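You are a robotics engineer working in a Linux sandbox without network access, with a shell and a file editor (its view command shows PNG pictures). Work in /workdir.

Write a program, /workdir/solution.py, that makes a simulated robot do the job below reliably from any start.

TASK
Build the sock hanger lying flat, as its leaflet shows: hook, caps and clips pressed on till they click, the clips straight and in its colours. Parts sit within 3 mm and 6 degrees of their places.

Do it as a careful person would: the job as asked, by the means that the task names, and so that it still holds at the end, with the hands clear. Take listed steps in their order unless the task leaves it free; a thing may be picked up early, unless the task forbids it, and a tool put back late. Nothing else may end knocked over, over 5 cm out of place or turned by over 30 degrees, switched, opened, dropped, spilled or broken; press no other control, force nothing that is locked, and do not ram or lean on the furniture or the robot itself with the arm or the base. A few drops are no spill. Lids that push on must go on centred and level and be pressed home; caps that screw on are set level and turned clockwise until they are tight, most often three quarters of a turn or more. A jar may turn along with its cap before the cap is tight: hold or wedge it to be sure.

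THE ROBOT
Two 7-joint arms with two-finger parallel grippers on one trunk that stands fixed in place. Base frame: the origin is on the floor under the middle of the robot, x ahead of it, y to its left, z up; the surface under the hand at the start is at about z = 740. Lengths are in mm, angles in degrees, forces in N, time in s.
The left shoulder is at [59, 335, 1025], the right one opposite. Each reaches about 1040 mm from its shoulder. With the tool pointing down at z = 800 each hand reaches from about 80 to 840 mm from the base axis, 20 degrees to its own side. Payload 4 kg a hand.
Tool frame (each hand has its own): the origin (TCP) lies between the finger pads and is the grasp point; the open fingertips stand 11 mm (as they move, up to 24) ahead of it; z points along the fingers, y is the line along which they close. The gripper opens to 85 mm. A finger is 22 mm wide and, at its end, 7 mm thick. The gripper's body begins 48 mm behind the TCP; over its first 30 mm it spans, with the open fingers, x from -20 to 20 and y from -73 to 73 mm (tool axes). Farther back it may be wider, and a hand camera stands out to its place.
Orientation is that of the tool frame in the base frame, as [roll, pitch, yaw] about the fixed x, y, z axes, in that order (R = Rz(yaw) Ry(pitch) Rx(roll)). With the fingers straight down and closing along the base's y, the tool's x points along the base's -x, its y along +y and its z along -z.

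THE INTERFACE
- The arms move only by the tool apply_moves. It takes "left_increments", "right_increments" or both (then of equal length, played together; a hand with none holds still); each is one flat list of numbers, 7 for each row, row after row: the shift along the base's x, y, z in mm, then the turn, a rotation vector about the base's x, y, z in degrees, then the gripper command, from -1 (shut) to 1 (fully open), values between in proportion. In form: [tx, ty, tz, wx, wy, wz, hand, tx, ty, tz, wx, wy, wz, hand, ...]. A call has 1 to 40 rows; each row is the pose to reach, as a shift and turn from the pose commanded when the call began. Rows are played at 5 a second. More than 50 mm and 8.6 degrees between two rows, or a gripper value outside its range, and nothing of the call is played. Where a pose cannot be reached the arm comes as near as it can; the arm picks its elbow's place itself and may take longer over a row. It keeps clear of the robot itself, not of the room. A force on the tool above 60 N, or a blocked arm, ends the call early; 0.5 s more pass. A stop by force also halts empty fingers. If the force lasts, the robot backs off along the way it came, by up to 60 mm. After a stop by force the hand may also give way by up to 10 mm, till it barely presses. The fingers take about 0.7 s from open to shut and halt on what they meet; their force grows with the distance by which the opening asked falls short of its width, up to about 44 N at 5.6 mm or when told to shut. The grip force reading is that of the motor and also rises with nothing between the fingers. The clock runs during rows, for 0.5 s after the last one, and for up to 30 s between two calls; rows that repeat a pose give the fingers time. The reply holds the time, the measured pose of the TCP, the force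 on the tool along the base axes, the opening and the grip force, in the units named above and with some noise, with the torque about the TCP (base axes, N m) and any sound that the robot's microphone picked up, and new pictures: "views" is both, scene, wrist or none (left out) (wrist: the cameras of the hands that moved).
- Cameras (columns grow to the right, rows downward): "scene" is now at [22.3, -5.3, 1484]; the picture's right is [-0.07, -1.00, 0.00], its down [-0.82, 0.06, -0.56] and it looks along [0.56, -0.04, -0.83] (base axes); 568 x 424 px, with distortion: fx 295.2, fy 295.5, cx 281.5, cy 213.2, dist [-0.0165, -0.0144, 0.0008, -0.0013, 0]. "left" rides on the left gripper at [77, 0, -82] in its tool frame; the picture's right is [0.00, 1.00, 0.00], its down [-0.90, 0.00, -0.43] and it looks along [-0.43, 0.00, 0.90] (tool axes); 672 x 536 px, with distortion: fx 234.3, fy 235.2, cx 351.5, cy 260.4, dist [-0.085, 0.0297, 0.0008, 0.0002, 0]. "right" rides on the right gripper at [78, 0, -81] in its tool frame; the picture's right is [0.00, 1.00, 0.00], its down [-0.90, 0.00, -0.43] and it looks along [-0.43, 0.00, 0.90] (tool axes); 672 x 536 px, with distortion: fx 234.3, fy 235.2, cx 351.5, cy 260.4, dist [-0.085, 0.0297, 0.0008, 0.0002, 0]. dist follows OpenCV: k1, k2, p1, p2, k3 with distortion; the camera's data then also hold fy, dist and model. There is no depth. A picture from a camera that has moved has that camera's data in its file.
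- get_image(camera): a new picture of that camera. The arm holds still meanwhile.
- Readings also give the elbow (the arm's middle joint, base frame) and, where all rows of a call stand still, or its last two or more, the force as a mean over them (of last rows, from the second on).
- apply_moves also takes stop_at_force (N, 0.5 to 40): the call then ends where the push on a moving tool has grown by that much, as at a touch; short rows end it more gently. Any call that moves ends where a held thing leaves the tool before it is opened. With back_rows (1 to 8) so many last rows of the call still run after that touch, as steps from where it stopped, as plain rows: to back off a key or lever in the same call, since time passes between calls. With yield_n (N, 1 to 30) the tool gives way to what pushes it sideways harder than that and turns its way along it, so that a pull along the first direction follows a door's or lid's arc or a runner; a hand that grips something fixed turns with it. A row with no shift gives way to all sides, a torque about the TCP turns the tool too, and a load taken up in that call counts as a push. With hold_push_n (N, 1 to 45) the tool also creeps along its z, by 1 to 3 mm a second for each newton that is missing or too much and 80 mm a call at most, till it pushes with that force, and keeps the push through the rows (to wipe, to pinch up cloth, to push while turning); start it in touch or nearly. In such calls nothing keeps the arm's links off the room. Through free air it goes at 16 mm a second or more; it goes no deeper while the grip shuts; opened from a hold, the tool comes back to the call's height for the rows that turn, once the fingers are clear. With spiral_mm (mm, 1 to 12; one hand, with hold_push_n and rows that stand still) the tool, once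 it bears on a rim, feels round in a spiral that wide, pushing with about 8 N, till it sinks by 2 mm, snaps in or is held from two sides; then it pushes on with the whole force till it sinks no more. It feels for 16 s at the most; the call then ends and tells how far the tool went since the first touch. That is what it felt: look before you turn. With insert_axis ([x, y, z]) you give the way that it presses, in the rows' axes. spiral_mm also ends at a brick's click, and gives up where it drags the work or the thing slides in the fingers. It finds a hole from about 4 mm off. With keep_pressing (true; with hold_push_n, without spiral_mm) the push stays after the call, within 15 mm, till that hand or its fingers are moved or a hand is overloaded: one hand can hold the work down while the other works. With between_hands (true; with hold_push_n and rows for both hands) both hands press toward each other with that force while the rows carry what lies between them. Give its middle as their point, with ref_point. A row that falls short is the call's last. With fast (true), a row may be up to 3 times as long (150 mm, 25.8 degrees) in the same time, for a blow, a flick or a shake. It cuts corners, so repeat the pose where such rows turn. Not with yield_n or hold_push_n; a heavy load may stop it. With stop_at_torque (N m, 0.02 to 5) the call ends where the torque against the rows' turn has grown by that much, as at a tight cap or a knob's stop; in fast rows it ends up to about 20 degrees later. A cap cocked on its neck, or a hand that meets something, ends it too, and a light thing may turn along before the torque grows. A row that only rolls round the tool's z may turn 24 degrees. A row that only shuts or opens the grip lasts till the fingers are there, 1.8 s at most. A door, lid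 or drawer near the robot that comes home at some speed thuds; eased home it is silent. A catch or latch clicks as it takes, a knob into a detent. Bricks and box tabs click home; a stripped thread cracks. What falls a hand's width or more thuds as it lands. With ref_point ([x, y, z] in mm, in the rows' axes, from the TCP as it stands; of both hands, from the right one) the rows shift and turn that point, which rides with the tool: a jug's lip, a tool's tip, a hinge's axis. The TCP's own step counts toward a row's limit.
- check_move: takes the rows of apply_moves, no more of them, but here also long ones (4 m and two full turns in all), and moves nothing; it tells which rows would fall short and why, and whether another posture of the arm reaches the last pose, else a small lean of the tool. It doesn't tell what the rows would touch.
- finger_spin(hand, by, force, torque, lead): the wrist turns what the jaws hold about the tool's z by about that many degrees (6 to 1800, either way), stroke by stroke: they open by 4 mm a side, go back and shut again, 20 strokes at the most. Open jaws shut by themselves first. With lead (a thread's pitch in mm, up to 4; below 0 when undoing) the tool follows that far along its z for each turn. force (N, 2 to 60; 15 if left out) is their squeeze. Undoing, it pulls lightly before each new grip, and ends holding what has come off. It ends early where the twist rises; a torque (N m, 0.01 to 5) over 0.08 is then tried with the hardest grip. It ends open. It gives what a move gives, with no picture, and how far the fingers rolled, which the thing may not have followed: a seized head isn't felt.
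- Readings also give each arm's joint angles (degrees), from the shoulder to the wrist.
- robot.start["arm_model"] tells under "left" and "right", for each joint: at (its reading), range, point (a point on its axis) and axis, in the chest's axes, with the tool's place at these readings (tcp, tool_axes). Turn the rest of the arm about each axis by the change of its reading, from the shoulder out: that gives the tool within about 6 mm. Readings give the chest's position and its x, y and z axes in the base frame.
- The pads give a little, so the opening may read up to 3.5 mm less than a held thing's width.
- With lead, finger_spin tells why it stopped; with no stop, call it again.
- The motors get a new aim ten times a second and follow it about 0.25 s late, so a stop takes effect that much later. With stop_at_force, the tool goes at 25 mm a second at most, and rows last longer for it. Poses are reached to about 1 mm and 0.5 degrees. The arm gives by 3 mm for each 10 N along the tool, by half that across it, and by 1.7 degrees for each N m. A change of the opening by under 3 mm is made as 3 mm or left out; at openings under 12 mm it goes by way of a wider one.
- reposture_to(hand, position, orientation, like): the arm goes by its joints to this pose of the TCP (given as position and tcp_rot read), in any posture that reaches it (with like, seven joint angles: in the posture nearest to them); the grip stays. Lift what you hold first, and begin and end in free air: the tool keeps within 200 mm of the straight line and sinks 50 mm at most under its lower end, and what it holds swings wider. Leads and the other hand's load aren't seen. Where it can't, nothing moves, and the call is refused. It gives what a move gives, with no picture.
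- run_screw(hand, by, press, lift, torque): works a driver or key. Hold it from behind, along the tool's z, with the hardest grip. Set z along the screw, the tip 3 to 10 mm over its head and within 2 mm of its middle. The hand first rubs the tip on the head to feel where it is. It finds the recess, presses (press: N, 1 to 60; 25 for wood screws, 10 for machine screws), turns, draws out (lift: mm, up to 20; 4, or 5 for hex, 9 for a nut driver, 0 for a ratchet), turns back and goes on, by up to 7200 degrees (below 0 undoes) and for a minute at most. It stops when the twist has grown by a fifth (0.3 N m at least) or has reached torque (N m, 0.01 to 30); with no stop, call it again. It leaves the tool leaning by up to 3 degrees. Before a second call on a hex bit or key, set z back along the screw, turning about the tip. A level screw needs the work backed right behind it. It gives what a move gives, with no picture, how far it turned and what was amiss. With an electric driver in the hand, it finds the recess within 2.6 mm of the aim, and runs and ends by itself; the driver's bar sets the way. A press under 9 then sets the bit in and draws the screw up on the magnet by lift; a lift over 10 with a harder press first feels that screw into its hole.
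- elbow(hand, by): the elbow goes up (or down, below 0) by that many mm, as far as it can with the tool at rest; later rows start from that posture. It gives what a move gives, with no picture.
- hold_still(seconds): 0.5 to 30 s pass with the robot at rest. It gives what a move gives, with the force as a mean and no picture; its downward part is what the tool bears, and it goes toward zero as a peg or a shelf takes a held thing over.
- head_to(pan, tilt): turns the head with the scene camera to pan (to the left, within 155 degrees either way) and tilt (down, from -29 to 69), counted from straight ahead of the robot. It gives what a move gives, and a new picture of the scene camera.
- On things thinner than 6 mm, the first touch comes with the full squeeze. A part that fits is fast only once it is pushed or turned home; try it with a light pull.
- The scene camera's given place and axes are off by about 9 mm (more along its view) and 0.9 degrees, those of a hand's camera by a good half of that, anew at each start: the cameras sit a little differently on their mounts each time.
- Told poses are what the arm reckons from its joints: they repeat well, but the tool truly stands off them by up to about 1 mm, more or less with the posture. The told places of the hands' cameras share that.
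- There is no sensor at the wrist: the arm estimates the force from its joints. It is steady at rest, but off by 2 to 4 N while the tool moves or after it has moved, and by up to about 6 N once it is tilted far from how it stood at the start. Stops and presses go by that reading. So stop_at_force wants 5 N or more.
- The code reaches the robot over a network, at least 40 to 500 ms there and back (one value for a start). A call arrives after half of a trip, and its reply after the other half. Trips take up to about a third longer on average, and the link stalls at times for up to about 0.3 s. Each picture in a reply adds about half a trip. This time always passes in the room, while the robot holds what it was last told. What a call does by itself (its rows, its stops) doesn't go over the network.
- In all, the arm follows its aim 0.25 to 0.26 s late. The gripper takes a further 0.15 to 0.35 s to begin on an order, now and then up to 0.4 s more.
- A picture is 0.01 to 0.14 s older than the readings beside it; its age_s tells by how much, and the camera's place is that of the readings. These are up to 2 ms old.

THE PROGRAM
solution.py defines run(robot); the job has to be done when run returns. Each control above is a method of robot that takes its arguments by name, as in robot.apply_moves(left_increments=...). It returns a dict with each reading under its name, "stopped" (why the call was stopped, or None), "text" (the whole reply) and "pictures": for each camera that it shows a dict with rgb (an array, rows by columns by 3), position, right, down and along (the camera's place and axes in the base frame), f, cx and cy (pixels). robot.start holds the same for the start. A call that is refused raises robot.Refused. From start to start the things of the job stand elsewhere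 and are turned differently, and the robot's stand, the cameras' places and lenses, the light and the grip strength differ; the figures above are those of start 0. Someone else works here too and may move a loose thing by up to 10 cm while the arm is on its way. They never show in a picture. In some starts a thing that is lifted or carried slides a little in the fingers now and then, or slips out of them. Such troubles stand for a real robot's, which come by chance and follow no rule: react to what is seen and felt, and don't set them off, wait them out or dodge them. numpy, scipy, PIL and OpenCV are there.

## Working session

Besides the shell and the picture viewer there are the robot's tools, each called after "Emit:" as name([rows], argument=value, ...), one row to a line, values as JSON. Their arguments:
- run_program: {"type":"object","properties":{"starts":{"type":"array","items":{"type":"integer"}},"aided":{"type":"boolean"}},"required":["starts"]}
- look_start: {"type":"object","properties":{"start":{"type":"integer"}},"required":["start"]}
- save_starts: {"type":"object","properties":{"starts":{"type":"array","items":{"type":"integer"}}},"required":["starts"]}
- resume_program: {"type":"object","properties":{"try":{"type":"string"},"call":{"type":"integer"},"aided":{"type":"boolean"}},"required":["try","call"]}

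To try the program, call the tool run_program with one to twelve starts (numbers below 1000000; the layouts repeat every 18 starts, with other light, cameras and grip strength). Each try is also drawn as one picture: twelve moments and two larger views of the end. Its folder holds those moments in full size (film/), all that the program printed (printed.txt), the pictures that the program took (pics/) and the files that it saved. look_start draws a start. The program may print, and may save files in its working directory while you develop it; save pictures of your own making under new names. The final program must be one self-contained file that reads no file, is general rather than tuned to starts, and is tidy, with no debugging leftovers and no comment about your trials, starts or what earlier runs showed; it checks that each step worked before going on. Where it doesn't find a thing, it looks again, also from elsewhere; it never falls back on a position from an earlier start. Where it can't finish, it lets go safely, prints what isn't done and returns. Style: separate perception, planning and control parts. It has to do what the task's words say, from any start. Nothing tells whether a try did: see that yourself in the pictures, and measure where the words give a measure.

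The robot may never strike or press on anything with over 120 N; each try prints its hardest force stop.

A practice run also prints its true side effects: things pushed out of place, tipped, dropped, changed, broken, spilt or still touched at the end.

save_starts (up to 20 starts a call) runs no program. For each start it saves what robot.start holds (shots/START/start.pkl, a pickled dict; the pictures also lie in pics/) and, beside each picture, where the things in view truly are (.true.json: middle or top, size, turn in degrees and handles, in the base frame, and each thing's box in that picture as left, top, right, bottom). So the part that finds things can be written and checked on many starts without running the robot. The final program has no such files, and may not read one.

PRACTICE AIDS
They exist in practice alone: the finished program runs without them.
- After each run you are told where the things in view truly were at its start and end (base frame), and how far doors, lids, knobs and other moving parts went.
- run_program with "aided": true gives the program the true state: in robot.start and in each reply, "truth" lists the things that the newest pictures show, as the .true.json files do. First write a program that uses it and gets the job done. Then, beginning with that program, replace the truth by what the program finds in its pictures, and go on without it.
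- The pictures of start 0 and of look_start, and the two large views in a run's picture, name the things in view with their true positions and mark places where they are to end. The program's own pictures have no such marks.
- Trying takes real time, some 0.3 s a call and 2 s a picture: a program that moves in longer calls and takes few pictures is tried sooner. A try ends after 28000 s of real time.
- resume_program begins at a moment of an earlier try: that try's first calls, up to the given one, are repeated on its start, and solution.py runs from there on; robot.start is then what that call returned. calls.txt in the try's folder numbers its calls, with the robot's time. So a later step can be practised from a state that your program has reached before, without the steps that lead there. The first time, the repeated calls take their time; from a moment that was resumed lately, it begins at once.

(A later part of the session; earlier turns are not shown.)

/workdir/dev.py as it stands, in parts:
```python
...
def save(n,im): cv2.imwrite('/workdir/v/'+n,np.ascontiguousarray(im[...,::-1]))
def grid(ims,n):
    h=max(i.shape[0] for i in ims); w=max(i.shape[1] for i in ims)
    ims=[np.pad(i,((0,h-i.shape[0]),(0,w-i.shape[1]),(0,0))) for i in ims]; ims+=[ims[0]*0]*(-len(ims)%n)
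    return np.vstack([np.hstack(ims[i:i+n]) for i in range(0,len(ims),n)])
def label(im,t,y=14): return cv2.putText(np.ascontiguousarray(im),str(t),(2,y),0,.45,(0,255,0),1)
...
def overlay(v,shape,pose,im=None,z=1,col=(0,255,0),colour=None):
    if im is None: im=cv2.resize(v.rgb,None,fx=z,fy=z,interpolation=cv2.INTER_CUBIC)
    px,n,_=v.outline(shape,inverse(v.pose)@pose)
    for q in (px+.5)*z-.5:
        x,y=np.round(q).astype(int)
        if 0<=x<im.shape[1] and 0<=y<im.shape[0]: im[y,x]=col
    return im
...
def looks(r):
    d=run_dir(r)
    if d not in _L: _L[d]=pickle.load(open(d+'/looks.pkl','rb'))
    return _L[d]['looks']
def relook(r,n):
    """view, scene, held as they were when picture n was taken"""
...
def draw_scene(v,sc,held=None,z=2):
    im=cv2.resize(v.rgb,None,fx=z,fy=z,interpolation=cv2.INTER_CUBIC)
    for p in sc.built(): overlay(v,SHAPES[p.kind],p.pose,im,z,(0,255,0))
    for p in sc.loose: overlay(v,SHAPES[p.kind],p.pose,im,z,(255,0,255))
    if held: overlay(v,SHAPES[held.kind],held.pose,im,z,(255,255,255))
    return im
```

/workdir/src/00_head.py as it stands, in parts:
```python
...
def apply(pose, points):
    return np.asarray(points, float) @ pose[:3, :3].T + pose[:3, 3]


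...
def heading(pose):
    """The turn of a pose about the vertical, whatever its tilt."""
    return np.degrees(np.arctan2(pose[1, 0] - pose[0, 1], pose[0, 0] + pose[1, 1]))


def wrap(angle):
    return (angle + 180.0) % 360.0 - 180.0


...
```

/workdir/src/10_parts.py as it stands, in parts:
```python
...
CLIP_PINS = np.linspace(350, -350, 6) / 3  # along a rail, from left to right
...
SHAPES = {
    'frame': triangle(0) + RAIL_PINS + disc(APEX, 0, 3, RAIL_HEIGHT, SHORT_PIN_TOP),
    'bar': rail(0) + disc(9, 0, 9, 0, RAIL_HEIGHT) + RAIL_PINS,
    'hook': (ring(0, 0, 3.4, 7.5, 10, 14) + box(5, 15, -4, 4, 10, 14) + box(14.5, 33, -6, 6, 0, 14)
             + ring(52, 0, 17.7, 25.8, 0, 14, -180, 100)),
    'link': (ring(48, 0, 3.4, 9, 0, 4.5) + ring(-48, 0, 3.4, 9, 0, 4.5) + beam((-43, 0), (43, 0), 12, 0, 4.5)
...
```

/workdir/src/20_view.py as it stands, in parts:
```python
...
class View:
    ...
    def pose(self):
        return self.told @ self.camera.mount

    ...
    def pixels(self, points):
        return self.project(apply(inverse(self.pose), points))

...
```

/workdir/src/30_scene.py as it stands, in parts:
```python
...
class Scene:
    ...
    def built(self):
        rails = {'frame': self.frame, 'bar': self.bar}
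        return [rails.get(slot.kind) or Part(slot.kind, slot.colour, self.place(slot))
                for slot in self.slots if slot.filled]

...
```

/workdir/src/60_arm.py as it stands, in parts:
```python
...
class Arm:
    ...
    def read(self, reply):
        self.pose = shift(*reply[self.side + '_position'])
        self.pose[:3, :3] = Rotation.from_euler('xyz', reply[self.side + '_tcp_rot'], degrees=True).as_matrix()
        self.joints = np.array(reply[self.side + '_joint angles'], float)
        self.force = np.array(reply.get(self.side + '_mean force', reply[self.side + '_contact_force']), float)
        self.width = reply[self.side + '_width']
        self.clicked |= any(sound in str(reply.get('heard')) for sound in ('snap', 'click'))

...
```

View /workdir/start0/pics/000_scene.png

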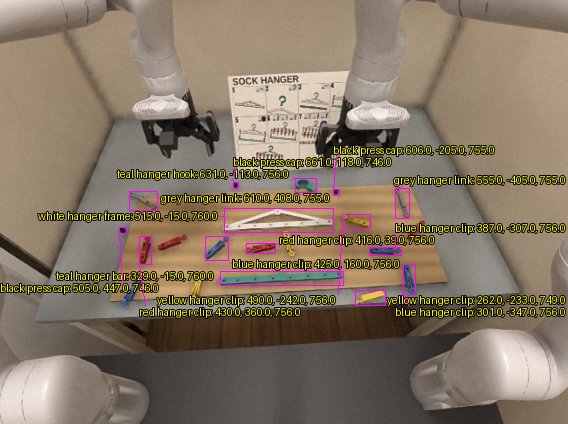

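View /workdir/runs/015_start1/film.png

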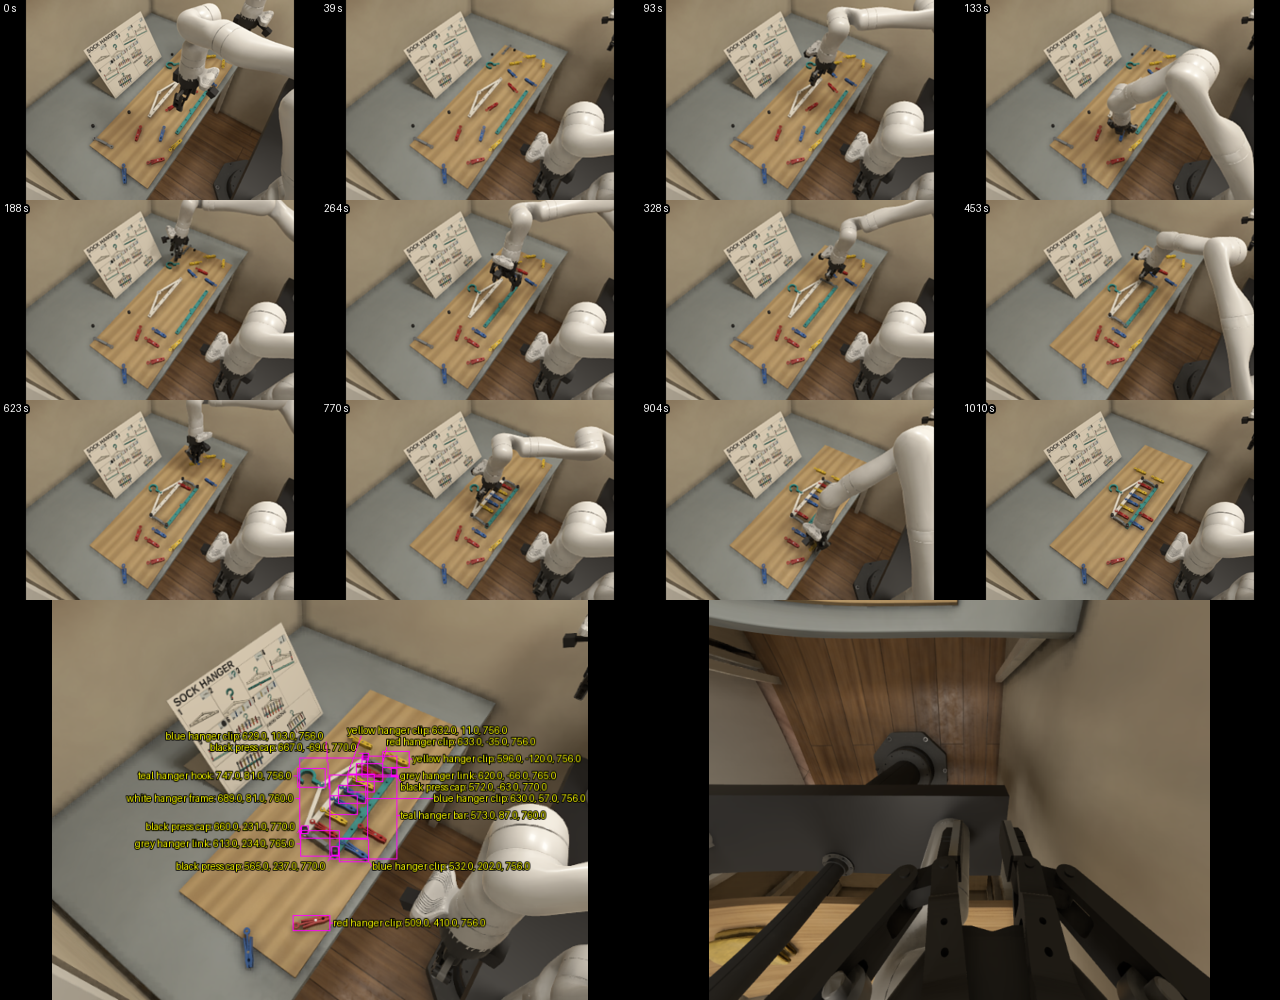

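```bash
cd /workdir && ./lg 015 g "TROUBLE|> mount|> press_with|seat_error|HEARD|> fill" | cut -c1-150 | head -120
```

```text
91:> fill <the frame> white frame r0 [674.5 85.0 h0.7] s0.00
196:> mount <the hook>
211: > press_with_fingertips <the hook> [723.0 84.9 h0.4 t0.4]
221: #121 230s r 5 [728.7 83.9 789.1 y-0.1 p19.4 r-0.4] F [10.1 2.5 31.2] w0.0 STOP locked HEARD snap
223: > fill <the hook> teal hook r0 [723.0 84.9 h0.4 t0.4] s0.85
227: > seat_error view125 <the hook>
229: < seat_error ([0.6 -0.1 0.0 h-2.8], 0.74) (0.1s)
263:> fill <the bar> teal bar r0 [575.0 85.6 h-0.4] s0.95
307:> mount <the right link>
336: > seat_error view182 <the right link>
338: < seat_error ([0.2 1.4 0.0 h-0.2], 0.69) (0.1s)
339: > fill <the right link> grey link r0 [623.6 -64.8 759.6 h0.3 t0.2] s0.79
385:> mount <the left link>
413: > seat_error view222 <the left link>
415: < seat_error ([-0.4 -1.9 0.0 h0.4], 0.68) (0.1s)
416: > fill <the left link> grey link r0 [622.3 237.3 759.6 h0.2 t0.7] s0.81
434:> mount <the frame's left cap>
449: #239 419s l 4 [664.9 238.2 791.9 y0.3 p12.4 r-0.3] F [ 5.9 -2.5 22.3] w16.0 HEARD snap
454: > fill <the frame's left cap> black cap r0 [669.9 238.3 764.6 h0.1 t0.4] s0.98
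458: > seat_error view245 <the frame's left cap>
460: < seat_error ([0.4 -1.4 0.0 h-0.0], 0.77) (0.1s)
478:> mount <the frame's right cap>
491: #260 451s l 5 [663.1 -61.6 792.2 y0.2 p19.6 r0.2] F [ 5.8 -3.5 29. ] w15.6 HEARD snap
496: > fill <the frame's right cap> black cap r0 [669.9 -62.7 764.6 h-0.1 t0.1] s0.99
500: > seat_error view266 <the frame's right cap>
502: < seat_error ([1.3 1.6 0.0 h-0.0], 0.82) (0.1s)
520:> mount <the bar's right cap>
535: #283 490s r 4 [563.7 -63.4 792.7 y0.0 p20.1 r-0.5] F [ 6.9 4. 22.3] w16.0 HEARD snap
540: > fill <the bar's right cap> black cap r0 [570.2 -61.7 764.6 h-0.0 t0.2] s0.95
544: > seat_error view289 <the bar's right cap>
546: < seat_error ([1.7 -2.5 0.0 h0.0], 0.76) (0.1s)
566:> mount <the bar's left cap>
583: #310 534s r 5 [563.8 234.8 792.5 y-1.0 p28.0 r0.4] F [10.4 5.8 30.8] w16.0 HEARD snap
588: > fill <the bar's left cap> black cap r0 [573.4 236.5 764.6 h-0.6] s0.98
592: > seat_error view316 <the bar's left cap>
594: < seat_error ([0.6 0.4 0.0 h-0.0], 0.92) (0.1s)
612: !! TROUBLE the right arm was stopped: stopped in row 6 (right hand): the held thing left the tool
647:> mount <the frame's clip 6>
663: #351 596s r 3 [637.0 -31.5 778.3 y-0.4 p12.0 r-0.3] F [10.4 4.3 34.9] w18.5 STOP locked HEARD snap
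667: > fill <the frame's clip 6> red clip r0 [667.0 -31.0 h-0.9 t0.2] s0.79
671: > seat_error view356 <the frame's clip 6>
673: < seat_error ([-0.3 1.3 0.0 h-0.4], 0.80) (0.1s)
694:> mount <the frame's clip 4>
710: #377 639s r 3 [636.4 58.3 778.3 y-0.9 p12.1 r-0.1] F [11.2 6. 34.8] w18.5 STOP locked HEARD snap
714: > fill <the frame's clip 4> blue clip r0 [665.4 59.9 h-0.2 t0.4] s0.88
718: > seat_error view382 <the frame's clip 4>
720: < seat_error ([-0.3 0.5 0.0 h-0.3], 0.85) (0.1s)
738:> mount <the frame's clip 5>
751: #397 673s r 5 [635.7 11.6 777.5 y-0.9 p12.1 r-0.1] F [ 7.7 4.1 26.5] w18.5 HEARD snap
756: > fill <the frame's clip 5> yellow clip r0 [663.2 12.2 h-0.6] s0.72
760: > seat_error view403 <the frame's clip 5>
762: < seat_error ([-0.6 1.0 0.0 h-0.5], 0.68) (0.1s)
785:> mount <the frame's clip 3>
802: #427 723s r 3 [636.1 103.5 778.5 y-0.9 p12.0 r-0.3] F [12. 5.4 35.8] w18.5 STOP locked HEARD snap
806: > fill <the frame's clip 3> blue clip r0 [665.0 103.8 h-0.4 t0.3] s0.86
810: > seat_error view432 <the frame's clip 3>
812: < seat_error ([-0.3 -0.3 0.0 h-0.3], 0.84) (0.1s)
829:> mount <the frame's clip 2>
850: > press_with_fingertips <the frame's clip 2> [663.0 150.0 h-0.8 t0.2]
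851: !! TROUBLE the frame's clip 2 didn't click
911:> mount <the frame's clip 2>
930: > press_with_fingertips <the frame's clip 2> [661.7 150.1 h-0.6 t0.1]
931: !! TROUBLE the frame's clip 2 didn't click
989:> mount <the frame's clip 1>
1003: #529 886s l 3 [625.7 197.8 778.1 y-0.9 p11.7 r-0.2] F [ 8.3 -0.3 33.8] w18.5 HEARD snap
1008: > fill <the frame's clip 1> red clip r0 [661.4 197.4 h-1.0 t0.2] s0.82
1012: > seat_error view535 <the frame's clip 1>
1014: < seat_error ([-0.3 -0.9 0.0 h-1.1], 0.80) (0.1s)
1032:> mount <the frame's clip 2>
1051: #556 927s l 4 [633.7 151.5 777.6 y-0.7 p12.2 r0.0] F [ 9. -2.3 34.6] w18.5 HEARD snap
1056: > fill <the frame's clip 2> yellow clip r0 [662.7 150.5 h-0.2 t0.2] s0.76
1060: > seat_error view562 <the frame's clip 2>
1062: < seat_error ([-1.4 1.0 0.0 h-3.5], 0.33) (0.1s)
1079:> mount <the bar's clip 1>
1096: #580 962s l 4 [528.1 205.0 778.0 y-0.6 p11.2 r0.8] F [10.7 -2.7 43.8] w18.5 HEARD snap
1101: > fill <the bar's clip 1> blue clip r0 [565.4 202.1 h-0.2 t0.3] s0.87
1105: > seat_error view586 <the bar's clip 1>
1107: < seat_error ([0.4 -0.6 0.0 h-2.2], 0.80) (0.1s)
1123: !! TROUBLE the left arm was stopped: stopped in row 6 (left hand): the held thing left the tool
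1155:> mount <the bar's clip 2>
1161: !! TROUBLE the work has moved
1162:!! TROUBLE too much went wrong
```

```bash
cd /workdir && cat > t_tmp.py <<'EOF'
from dev import *
for L in looks('015'):
    T=L['truth']
    if not T or L['n']<110: continue
    g=lambda k:[t for t in T if k in t['name']]
    s=f"{L['n']:4d} {L['side'][0]} "
    F=g('frame')
    for k in ('frame','bar','hook'):
        for t in g(k): s+=f"{k} {t['centre'][0]:.1f} {t['centre'][1]:.1f} y{t['yaw']+90:.1f} | "
    s+=' '.join(f"{t['name'][:2]}{t['centre'][1]:.0f}:{wrap(t['yaw']+90):.1f}" for t in g('clip')+g('link') if abs(wrap(t['yaw']+90))<12 and abs(t['centre'][1]-85)<170 and t['centre'][0]>520)
    print(s)
ims=[]
for n in (609,572,562,209):
    v,sc,held=relook('015',n); ims.append(label(draw_scene(v,sc,held,1),n))
save('ov.png',grid(ims,2))
EOF
python3 t_tmp.py | cut -c1-220
```

```text
 125 r frame 696.0 87.0 y0.0 | bar 514.0 83.0 y1.0 | hook 754.0 86.0 y-3.0 | 
 127 r frame 696.0 87.0 y0.0 | bar 514.0 83.0 y1.0 | hook 754.0 86.0 y-3.0 | 
 136 r frame 696.0 87.0 y0.0 | bar 579.0 87.0 y0.0 | hook 754.0 86.0 y-3.0 | 
 143 r frame 696.0 87.0 y0.0 | bar 580.0 86.0 y0.0 | hook 754.0 86.0 y-3.0 | 
 146 r frame 696.0 87.0 y0.0 | bar 580.0 86.0 y0.0 | hook 754.0 86.0 y-3.0 | 
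 153 r frame 696.0 87.0 y0.0 | bar 580.0 86.0 y0.0 | hook 754.0 86.0 y-3.0 | 
 159 r frame 696.0 87.0 y0.0 | bar 580.0 86.0 y0.0 | hook 754.0 86.0 y-3.0 | 
 168 r frame 696.0 87.0 y0.0 | bar 580.0 86.0 y0.0 | hook 754.0 86.0 y-3.0 | 
 182 r frame 696.0 86.0 y0.0 | bar 580.0 86.0 y0.0 | hook 754.0 85.0 y-3.0 | gr-64:0.0
 187 l frame 696.0 86.0 y0.0 | bar 580.0 86.0 y0.0 | hook 754.0 85.0 y-3.0 | gr-64:0.0
 194 l frame 696.0 86.0 y0.0 | bar 580.0 86.0 y0.0 | hook 754.0 85.0 y-3.0 | gr-64:0.0
 200 l frame 696.0 86.0 y0.0 | bar 580.0 86.0 y0.0 | hook 754.0 85.0 y-3.0 | gr-64:0.0
 209 l frame 696.0 86.0 y0.0 | bar 580.0 86.0 y0.0 | hook 754.0 85.0 y-3.0 | gr-64:0.0
 222 l frame 696.0 87.0 y0.0 | bar 579.0 87.0 y0.0 | hook 754.0 85.0 y-3.0 | gr-63:0.0
 224 l frame 696.0 87.0 y0.0 | bar 579.0 87.0 y0.0 | hook 754.0 85.0 y-3.0 | gr-63:0.0
 233 l frame 696.0 87.0 y0.0 | bar 579.0 87.0 y0.0 | hook 754.0 85.0 y-3.0 | gr-63:0.0
 245 l frame 696.0 88.0 y0.0 | bar 578.0 87.0 y0.0 | hook 754.0 86.0 y-3.0 | gr-63:1.0
 247 l frame 696.0 88.0 y0.0 | bar 578.0 87.0 y0.0 | hook 754.0 86.0 y-3.0 | gr-63:1.0
 256 l frame 696.0 88.0 y0.0 | bar 578.0 87.0 y0.0 | hook 754.0 86.0 y-3.0 | gr-63:1.0
 266 l frame 696.0 86.0 y0.0 | bar 577.0 87.0 y0.0 | hook 754.0 84.0 y-3.0 | gr-63:0.0
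 269 r frame 696.0 86.0 y0.0 | bar 577.0 87.0 y0.0 | hook 754.0 84.0 y-3.0 | gr-63:0.0
 277 r frame 696.0 86.0 y0.0 | bar 577.0 87.0 y0.0 | hook 754.0 84.0 y-3.0 | gr-63:0.0
 289 r frame 694.0 86.0 y-1.0 | bar 576.0 87.0 y-1.0 | hook 752.0 83.0 y-4.0 | gr-63:0.0
 291 r frame 694.0 86.0 y-1.0 | bar 576.0 87.0 y-1.0 | hook 752.0 83.0 y-4.0 | gr-63:0.0
 304 r frame 694.0 86.0 y-1.0 | bar 576.0 87.0 y-1.0 | hook 752.0 83.0 y-4.0 | gr-63:0.0
 316 r frame 693.0 86.0 y0.0 | bar 577.0 87.0 y0.0 | hook 751.0 84.0 y-3.0 | gr-63:0.0
 318 r frame 693.0 86.0 y0.0 | bar 577.0 87.0 y0.0 | hook 751.0 84.0 y-3.0 | gr-63:0.0
 331 r frame 693.0 86.0 y0.0 | bar 577.0 87.0 y0.0 | hook 751.0 84.0 y-3.0 | gr-63:0.0
 333 r frame 693.0 86.0 y0.0 | bar 577.0 87.0 y0.0 | hook 751.0 84.0 y-3.0 | gr-63:0.0
 335 r frame 693.0 86.0 y0.0 | bar 577.0 87.0 y0.0 | hook 751.0 84.0 y-3.0 | gr-63:0.0
 344 r frame 693.0 86.0 y0.0 | bar 577.0 87.0 y0.0 | hook 751.0 84.0 y-3.0 | re-30:-1.0 gr-63:0.0
 356 r frame 691.0 83.0 y0.0 | bar 573.0 86.0 y-1.0 | hook 748.0 81.0 y-3.0 | re-31:-1.0 gr-65:-2.0
 360 r frame 691.0 83.0 y0.0 | bar 573.0 86.0 y-1.0 | hook 748.0 81.0 y-3.0 | re-31:-1.0 gr-65:-2.0
 372 r frame 691.0 83.0 y0.0 | bar 573.0 86.0 y-1.0 | hook 748.0 81.0 y-3.0 | re-31:-1.0 bl60:0.0 gr-65:-2.0
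 382 r frame 689.0 82.0 y0.0 | bar 570.0 86.0 y0.0 | hook 747.0 79.0 y-3.0 | re-33:-1.0 bl59:-1.0 gr-66:-3.0
 386 r frame 689.0 82.0 y0.0 | bar 570.0 86.0 y0.0 | hook 747.0 79.0 y-3.0 | re-33:-1.0 bl59:-1.0 gr-66:-3.0
 393 r frame 689.0 82.0 y0.0 | bar 570.0 86.0 y0.0 | hook 747.0 79.0 y-3.0 | re-33:-1.0 ye12:0.0 bl59:-1.0 gr-66:-3.0
 403 r frame 690.0 80.0 y0.0 | bar 571.0 86.0 y0.0 | hook 748.0 78.0 y-3.0 | re-34:-1.0 ye12:-1.0 bl58:-1.0 gr-66:-3.0
 408 r frame 690.0 80.0 y0.0 | bar 571.0 86.0 y0.0 | hook 748.0 78.0 y-3.0 | re-34:-1.0 ye12:-1.0 bl58:-1.0 gr-66:-3.0
 422 r frame 690.0 80.0 y0.0 | bar 571.0 86.0 y0.0 | hook 748.0 78.0 y-3.0 | re-34:-1.0 bl104:0.0 ye12:-1.0 bl58:-1.0 gr-66:-3.0
 432 r frame 688.0 80.0 y-1.0 | bar 570.0 86.0 y0.0 | hook 746.0 78.0 y-3.0 | re-34:-1.0 bl104:-1.0 ye12:-1.0 bl58:-1.0 gr-66:-3.0
 434 r frame 688.0 80.0 y-1.0 | bar 570.0 86.0 y0.0 | hook 746.0 78.0 y-3.0 | re-34:-1.0 bl104:-1.0 ye12:-1.0 bl58:-1.0 gr-66:-3.0
 444 r frame 688.0 80.0 y-1.0 | bar 570.0 86.0 y0.0 | hook 746.0 78.0 y-3.0 | re-34:-1.0 ye152:0.0 bl104:-1.0 ye12:-1.0 bl58:-1.0 gr-66:-3.0
 456 r frame 687.0 80.0 y0.0 | bar 570.0 86.0 y0.0 | hook 744.0 78.0 y-3.0 | re-34:-1.0 ye150:-1.0 bl104:-1.0 ye12:-1.0 bl58:-1.0 gr-66:-3.0
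 458 r frame 687.0 80.0 y0.0 | bar 570.0 86.0 y0.0 | hook 744.0 78.0 y-3.0 | re-34:-1.0 ye150:-1.0 bl104:-1.0 ye12:-1.0 bl58:-1.0 gr-66:-3.0
 460 r frame 687.0 80.0 y0.0 | bar 570.0 86.0 y0.0 | hook 744.0 78.0 y-3.0 | re-34:-1.0 ye150:-1.0 bl104:-1.0 ye12:-1.0 bl58:-1.0 gr-66:-3.0
 469 r frame 687.0 80.0 y0.0 | bar 570.0 86.0 y0.0 | hook 744.0 78.0 y-3.0 | re-34:-1.0 bl104:-1.0 ye12:-1.0 bl58:-1.0 gr-66:-3.0
 477 r frame 687.0 80.0 y0.0 | bar 570.0 86.0 y0.0 | hook 744.0 78.0 y-3.0 | re-34:-1.0 bl104:-1.0 ye12:-1.0 bl58:-1.0 gr-66:-3.0
 485 r frame 687.0 80.0 y0.0 | bar 570.0 86.0 y0.0 | hook 744.0 78.0 y-3.0 | re-34:-1.0 bl104:-1.0 ye12:-1.0 bl58:-1.0 gr-66:-3.0
 497 r frame 685.0 81.0 y-1.0 | bar 568.0 86.0 y0.0 | hook 743.0 78.0 y-3.0 | re-33:-1.0 bl105:-1.0 ye13:-1.0 bl59:-1.0 gr-66:-3.0
 499 r frame 685.0 81.0 y-1.0 | bar 568.0 86.0 y0.0 | hook 743.0 78.0 y-3.0 | re-33:-1.0 bl105:-1.0 ye13:-1.0 bl59:-1.0 gr-66:-3.0
 501 r frame 685.0 81.0 y-1.0 | bar 568.0 86.0 y0.0 | hook 743.0 78.0 y-3.0 | re-33:-1.0 bl105:-1.0 ye13:-1.0 bl59:-1.0 gr-66:-3.0
 510 r frame 685.0 81.0 y-1.0 | bar 568.0 86.0 y0.0 | hook 743.0 78.0 y-3.0 | re-33:-1.0 bl105:-1.0 ye13:-1.0 bl59:-1.0 gr-66:-3.0
 517 l frame 685.0 81.0 y-1.0 | bar 568.0 86.0 y0.0 | hook 743.0 78.0 y-3.0 | re-33:-1.0 bl105:-1.0 ye13:-1.0 bl59:-1.0 gr-66:-3.0
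 524 l frame 685.0 81.0 y-1.0 | bar 568.0 86.0 y0.0 | hook 743.0 78.0 y-3.0 | re-33:-1.0 bl105:-1.0 ye13:-1.0 bl59:-1.0 re197:0.0 gr-66:-3.0
 535 l frame 688.0 82.0 y0.0 | bar 569.0 87.0 y0.0 | hook 746.0 80.0 y-3.0 | re-33:0.0 bl105:0.0 ye13:0.0 bl59:0.0 gr-66:-3.0
 539 l frame 688.0 82.0 y0.0 | bar 569.0 87.0 y0.0 | hook 746.0 80.0 y-3.0 | re-33:0.0 bl105:0.0 ye13:0.0 bl59:0.0 gr-66:-3.0
 546 l frame 688.0 82.0 y0.0 | bar 569.0 87.0 y0.0 | hook 746.0 80.0 y-3.0 | re-33:0.0 bl105:0.0 ye13:0.0 bl59:0.0 re197:-1.0 gr-66:-3.0
 562 l frame 688.0 81.0 y0.0 | bar 569.0 87.0 y0.0 | hook 746.0 79.0 y-3.0 | re-34:0.0 bl104:0.0 ye12:0.0 bl58:0.0 re197:-1.0 gr-66:-3.0
 564 l frame 688.0 81.0 y0.0 | bar 569.0 87.0 y0.0 | hook 746.0 79.0 y-3.0 | re-34:0.0 bl104:0.0 ye12:0.0 bl58:0.0 gr-66:-3.0
 572 l frame 688.0 81.0 y0.0 | bar 569.0 87.0 y0.0 | hook 746.0 79.0 y-3.0 | re-34:0.0 bl104:0.0 ye12:0.0 bl58:0.0 gr-66:-3.0
 586 l frame 689.0 81.0 y1.0 | bar 573.0 87.0 y1.0 | hook 747.0 81.0 y-1.0 | re-35:1.0 bl202:-1.0 bl103:1.0 ye11:1.0 bl57:1.0 gr-66:-3.0
 588 l frame 689.0 81.0 y1.0 | bar 573.0 87.0 y1.0 | hook 747.0 81.0 y-1.0 | re-35:1.0 bl202:-1.0 bl103:1.0 ye11:1.0 bl57:1.0 gr-66:-3.0
 597 l frame 689.0 81.0 y1.0 | bar 573.0 87.0 y1.0 | hook 747.0 81.0 y-1.0 | re-35:1.0 bl202:-1.0 bl103:1.0 ye11:1.0 bl57:1.0 gr-66:-3.0
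 599 l frame 689.0 81.0 y1.0 | bar 573.0 87.0 y1.0 | hook 747.0 81.0 y-1.0 | re-35:1.0 bl202:-1.0 bl103:1.0 ye11:1.0 bl57:1.0 gr-66:-3.0
 601 l frame 689.0 81.0 y1.0 | bar 573.0 87.0 y1.0 | hook 747.0 81.0 y-1.0 | re-35:1.0 bl202:-1.0 bl103:1.0 ye11:1.0 bl57:1.0 gr-66:-3.0
 609 l frame 689.0 81.0 y1.0 | bar 573.0 87.0 y1.0 | hook 747.0 81.0 y-1.0 | re-35:1.0 bl202:-1.0 bl103:1.0 ye11:1.0 bl57:1.0 gr-66:-3.0Traceback (most recent call last):
  File "/workdir/t_tmp.py", line 14, in <module>
    v,sc,held=relook('015',n); ims.append(label(draw_scene(v,sc,held,1),n))
              ~~~~~~^^^^^^^^^
  File "/workdir/dev.py", line 53, in relook
    f=f"{d}/pics/{L['n']:03d}_{L['side']}"; p=json.load(open(f+'.json')); p['rgb']=np.array(Image.open(f+'.png').convert('RGB'))
                                                        ~~~~^^^^^^^^^^^
FileNotFoundError: [Errno 2] No such file or directory: '/workdir/runs/015_start1/pics/609_left.json'
```

View /workdir/v/ov.png

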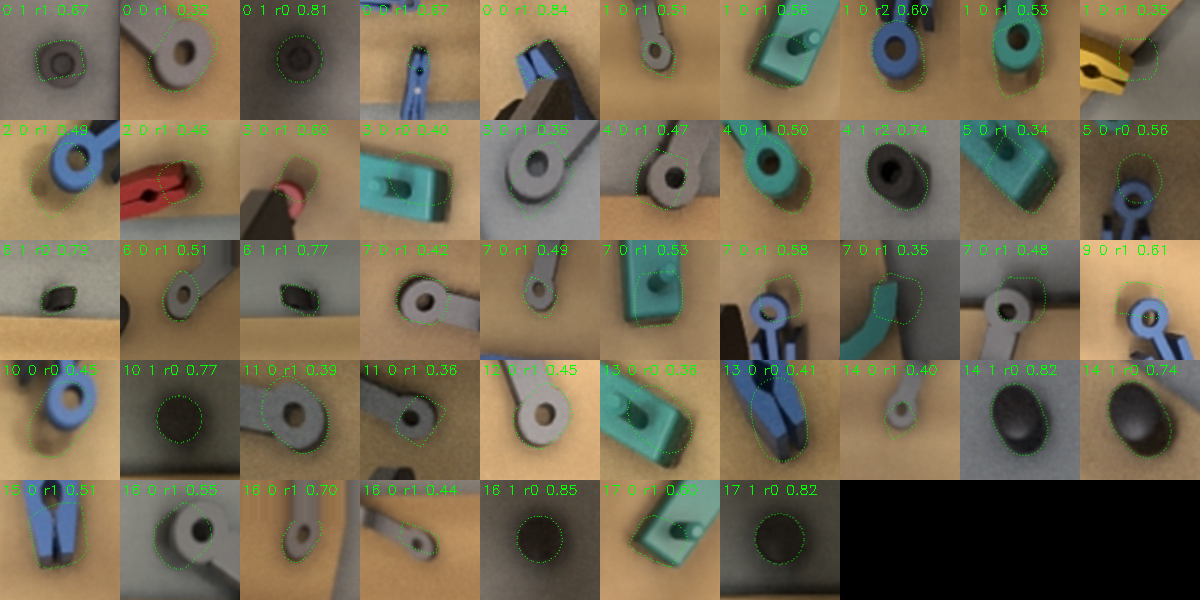

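```bash
cd /workdir && ls runs/015_start1/pics | grep png | tr '\n' ' ' | cut -c1-1500; echo; tail -5 runs/015_start1/calls.txt | cut -c1-200; grep -c picture runs/015_start1/log.txt
```

```text
000_left.png 000_right.png 000_scene.png 004_left.png 008_right.png 012_left.png 014_left.png 019_left.png 021_left.png 024_left.png 026_left.png 028_left.png 032_right.png 034_right.png 037_right.png 040_right.png 042_right.png 044_right.png 047_right.png 049_right.png 052_right.png 055_right.png 060_right.png 072_right.png 081_left.png 089_left.png 097_left.png 111_left.png 121_right.png 131_right.png 151_right.png 154_right.png 164_right.png 172_right.png 175_right.png 183_right.png 190_right.png 199_right.png 215_right.png 220_left.png 228_left.png 234_left.png 244_left.png 258_left.png 260_left.png 270_left.png 282_left.png 284_left.png 294_left.png 305_left.png 308_right.png 317_right.png 329_right.png 331_right.png 345_right.png 358_right.png 360_right.png 374_right.png 376_right.png 378_right.png 387_right.png 400_right.png 404_right.png 417_right.png 427_right.png 431_right.png 439_right.png 449_right.png 454_right.png 469_right.png 479_right.png 482_right.png 492_right.png 504_right.png 507_right.png 509_right.png 518_right.png 526_right.png 535_right.png 547_right.png 549_right.png 551_right.png 560_right.png 568_left.png 575_left.png 586_left.png 590_left.png 598_left.png 614_left.png 616_left.png 624_left.png 639_left.png 641_left.png 650_left.png 652_left.png 654_left.png 662_left.png 

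609 1003.5 s apply_moves
610 1004.7 s apply_moves
611 1006.5 s apply_moves
612 1007.5 s apply_moves
613 1010.4 s apply_moves
94
```

```bash
cd /workdir && python3 - <<'EOF'
s=open('dev.py').read()
s=s.replace('''    f=f"{d}/pics/{L['n']:03d}_{L['side']}"; p=json''','''    fs=sorted((f for f in glob.glob(d+'/pics/*.png') if not f.split('/')[-1].startswith('000')),key=lambda f:int(f.split('/')[-1].split('_')[0]))
    f=fs[len(fs)-len(looks(r))+[l['n'] for l in looks(r)].index(n)][:-4]; p=json''')
open('dev.py','w').write(s)
EOF
cat > t_tmp.py <<'EOF'
from dev import *
ims=[]
for n in (609,572,562,209):
    v,sc,held=relook('015',n); ims.append(label(draw_scene(v,sc,held,1),n))
save('ov.png',grid(ims,2))
EOF
python3 t_tmp.py; ./lg 015 g "track" | tail -50
```

```text
86: track frame 0.99 [674.5 85.0 h0.7] moved [0.1 0.4 0.0 h0.0]
87: track frame 0.99 [674.5 85.0 h0.7] moved [-0.0 -0.0 0.0 h0.0]
201: track frame 0.94 [674.3 84.6 h0.7] moved [-0.2 -0.4 0.0 h-0.0]
228: track frame 0.98 [670.1 86.8 h0.1] moved [-4.2 2.3 0.0 h-0.5]
312: track frame 0.96 [670.5 87.2 h0.2] moved [0.4 0.4 0.0 h0.0]
313: track bar 0.62 [572.2 86.3 h-0.4] moved [-2.8 0.7 0.0 h0.0]
337: track frame 0.97 [670.3 85.9 h0.3] moved [-0.2 -1.3 0.0 h0.1]
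390: track frame 0.99 [670.3 85.8 h0.2] moved [-0.0 -0.2 0.0 h-0.1]
391: track bar 0.56 [573.6 84.2 h-0.1] moved [1.5 -2.1 0.0 h0.2]
414: track frame 0.97 [670.1 87.2 h0.0] moved [-0.2 1.5 0.0 h-0.2]
439: track frame 0.96 [670.0 86.4 h0.1] moved [-0.1 -0.8 0.0 h0.0]
459: track frame 0.98 [669.6 87.9 h-0.0] moved [-0.3 1.5 0.0 h-0.1]
483: track frame 0.97 [670.0 89.2 h-0.1] moved [0.4 1.3 0.0 h-0.0]
501: track frame 0.98 [670.0 87.3 h-0.3] moved [0.0 -1.9 0.0 h-0.3]
525: track bar 0.92 [570.8 89.8 h-0.3] moved [-2.8 5.6 0.0 h-0.2]
545: track bar 0.93 [569.8 91.3 h-0.9] moved [-1.1 1.6 0.0 h-0.6]
573: track bar 0.97 [570.7 84.1 h-0.9] moved [1.1 -7.3 0.0 h-0.0]
593: track bar 0.96 [570.9 83.6 h-0.4] moved [0.2 -0.4 0.0 h0.5]
621: track frame 0.96 [667.9 86.1 h-0.4] moved [-2.1 -1.2 0.0 h-0.1]
622: track frame 0.96 [667.9 86.1 h-0.4] moved [0.0 0.0 0.0 h0.0]
623: track bar 0.90 [571.1 86.2 h-0.4] moved [0.2 2.6 0.0 h0.0]
652: track frame 0.92 [667.7 86.6 h-0.5] moved [-0.3 0.5 0.0 h-0.0]
672: track frame 0.92 [664.8 83.4 h-0.3] moved [-2.8 -3.2 0.0 h0.2]
701: track frame 0.86 [665.0 83.0 h-0.3] moved [0.2 -0.4 0.0 h0.0]
719: track frame 0.94 [663.2 81.2 h-0.5] moved [-1.8 -1.8 0.0 h-0.2]
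743: track frame 0.93 [663.4 81.6 h-0.5] moved [0.2 0.3 0.0 h0.0]
761: track frame 0.92 [664.0 80.2 h-0.4] moved [0.7 -1.4 0.0 h0.1]
793: track frame 0.89 [664.1 80.2 h-0.4] moved [0.1 0.0 0.0 h0.0]
811: track frame 0.93 [662.8 80.5 h-0.6] moved [-1.3 0.3 0.0 h-0.2]
836: track frame 0.90 [662.9 80.1 h-0.6] moved [0.1 -0.4 0.0 h-0.0]
857: track frame 0.96 [660.8 80.2 h-0.5] moved [-2.0 0.1 0.0 h0.1]
858: track frame 0.96 [660.8 80.1 h-0.5] moved [0.0 -0.0 0.0 h-0.0]
859: track bar 0.91 [564.3 86.1 h-0.5] moved [-6.8 -0.2 0.0 h-0.1]
916: track frame 0.90 [660.9 79.8 h-0.5] moved [0.0 -0.3 0.0 h0.0]
937: track frame 0.96 [659.9 80.9 h-0.6] moved [-0.9 1.0 0.0 h-0.1]
938: track frame 0.96 [659.9 80.9 h-0.6] moved [0.0 0.0 0.0 h-0.0]
939: track bar 0.91 [562.4 86.4 h-0.3] moved [-1.9 0.3 0.0 h0.2]
994: track frame 0.93 [659.5 81.4 h-0.6] moved [-0.4 0.5 0.0 h0.0]
1013: track frame 0.92 [662.2 82.8 h-0.0] moved [2.7 1.5 0.0 h0.5]
1037: track frame 0.83 [662.2 82.9 h-0.2] moved [0.0 0.1 0.0 h-0.2]
1061: track frame 0.59 [663.6 85.3 h-0.1] moved [1.4 2.2 0.0 h0.1]
1084: track bar 0.92 [564.4 86.0 h-0.1] moved [2.1 -0.4 0.0 h0.2]
1106: track bar 0.91 [567.2 85.9 h1.3] moved [2.7 -0.1 0.0 h1.4]
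1130: track frame 0.37 [663.6 85.3 h-0.1] moved [0.0 0.0 0.0 h0.0]
1131: track frame 0.96 [663.6 81.3 h1.3] moved [0.2 -0.1 0.0 h-0.0]
1132: track bar 0.77 [567.3 84.0 h0.1] moved [-1.2 3.8 0.0 h-2.6]
1160: track bar 0.49 [567.3 84.0 h0.1] moved [0.0 0.0 0.0 h0.0]
```

View /workdir/v/ov.png

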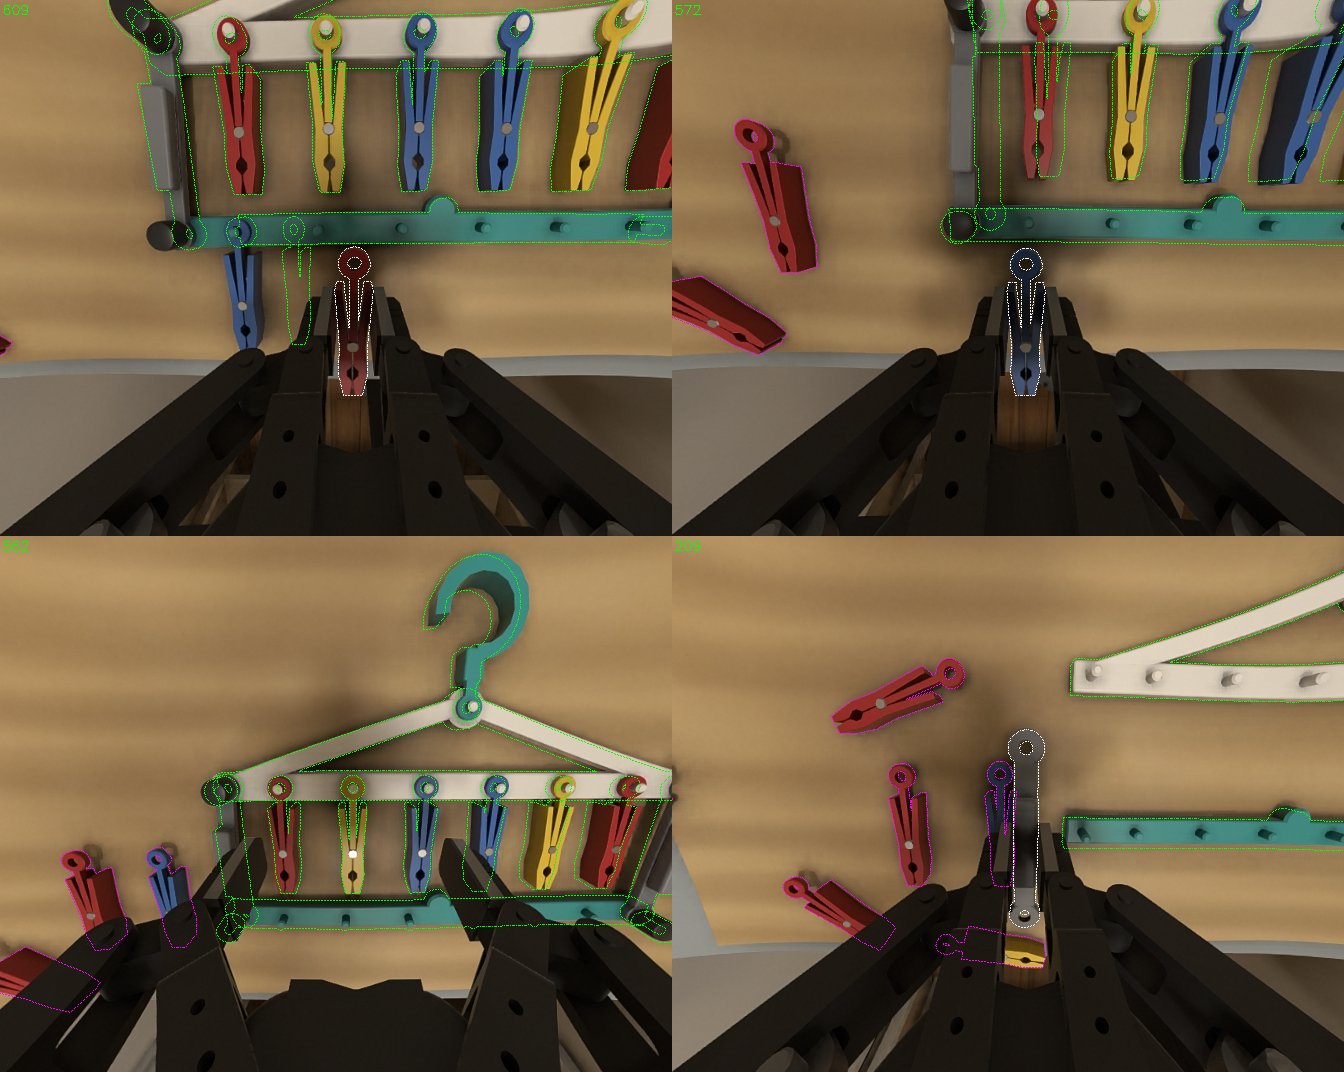

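```bash
cd /workdir && cat > t_tmp.py <<'EOF'
from dev import *
ims=[]
for n in (609,):
    v,sc,held=relook('015',n); ims.append(label(draw_scene(v,sc,held,2),n)[:760])
    print(sc.bar.pose[:3,3],heading(sc.bar.pose),sc.frame.pose[:3,3],heading(sc.frame.pose))
    v,sc,held=relook('015',601); ims.append(label(draw_scene(v,sc,held,2),601)[:400])
save('ov.png',grid(ims,1))
EOF
python3 t_tmp.py
```

```text
[567.29  84.02 749.59] 0.07411286949460723 [663.55  81.3  749.59] 1.308495224900793
```

View /workdir/v/ov.png

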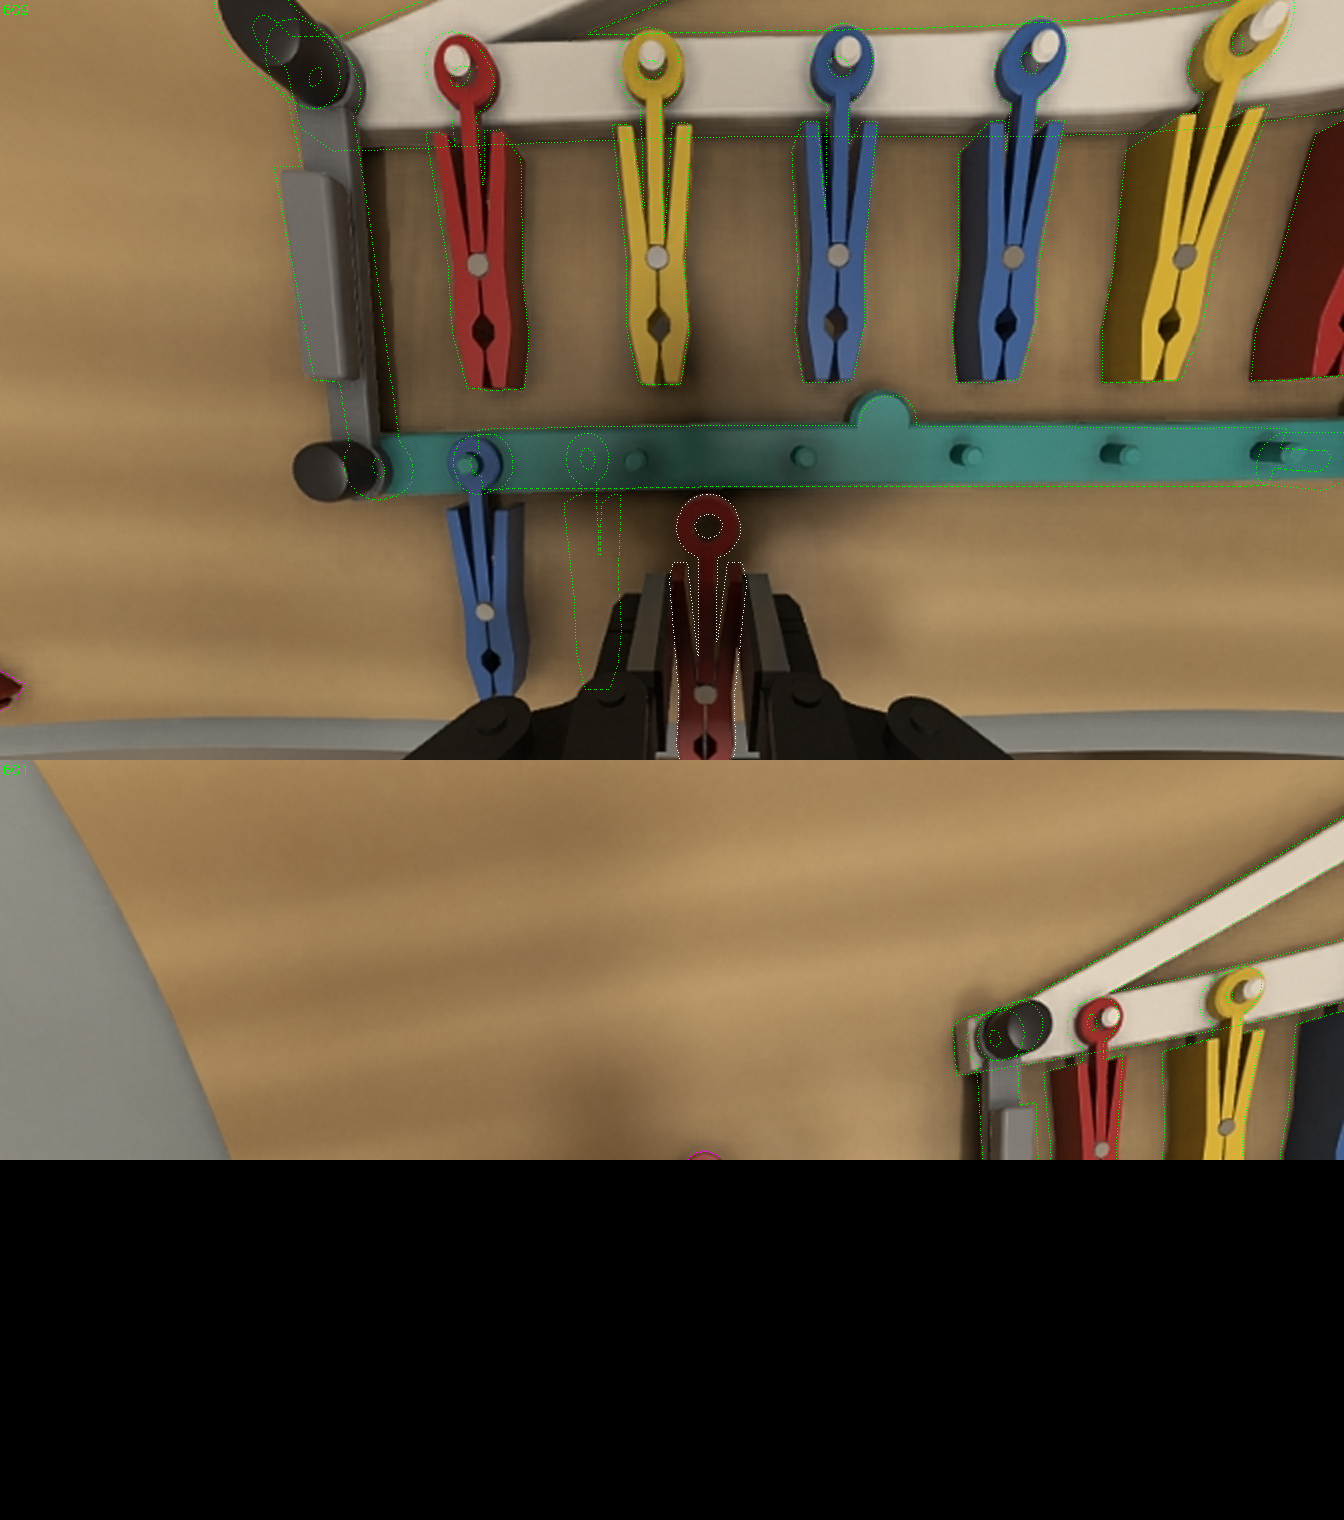

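```bash
cd /workdir && cat > t_tmp.py <<'EOF'
from dev import *
v,sc,held=relook('015',609)
print(2*v.pixels(apply(sc.bar.pose,[[0,y,10] for y in [152,*CLIP_PINS,-152]])))
print(2*v.pixels(apply(sc.frame.pose,[[0,y,10] for y in [152,*CLIP_PINS,-152]])))
for p in sc.built(): print(p.name,p.pose[:3,3])
im=cv2.resize(v.rgb,None,fx=3,fy=3,interpolation=cv2.INTER_CUBIC)
for p in sc.built():
    if p.pose[0,3]<600: overlay(v,SHAPES[p.kind],p.pose,im,3,(255,255,255))
save('ov.png',im[520:1100,380:1500])
EOF
python3 t_tmp.py
```

```text
[[ 498.89  458.83]
 [ 588.43  457.44]
 [ 709.63  456.19]
 [ 830.67  455.72]
 [ 947.95  455.92]
 [1059.98  456.48]
 [1169.39  456.84]
 [1255.58  456.48]]
[[ 322.57   83.18]
 [ 463.62   80.94]
 [ 649.06   74.8 ]
 [ 835.9    71.72]
 [1022.46   68.87]
 [1224.53   51.96]
 [1499.17   -5.62]
 [1714.95  -37.97]]
white frame [663.55  81.3  749.59]
teal hook [711.54  82.39 749.59]
teal bar [567.29  84.02 749.59]
grey link [612.1  232.16 759.59]
grey link [619.04 -71.76 759.59]
black cap [660.08 233.26 764.59]
black cap [667.03 -70.66 764.59]
black cap [565.98 195.79 764.59]
black cap [568.61 -27.75 764.59]
red clip [660.89 197.93 749.59]
yellow clip [661.96 151.28 749.59]
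blue clip [663.02 104.63 749.59]
blue clip [664.09  57.97 749.59]
yellow clip [665.15  11.32 749.59]
red clip [666.22 -35.34 749.59]
blue clip [566.28 169.81 749.59]
```

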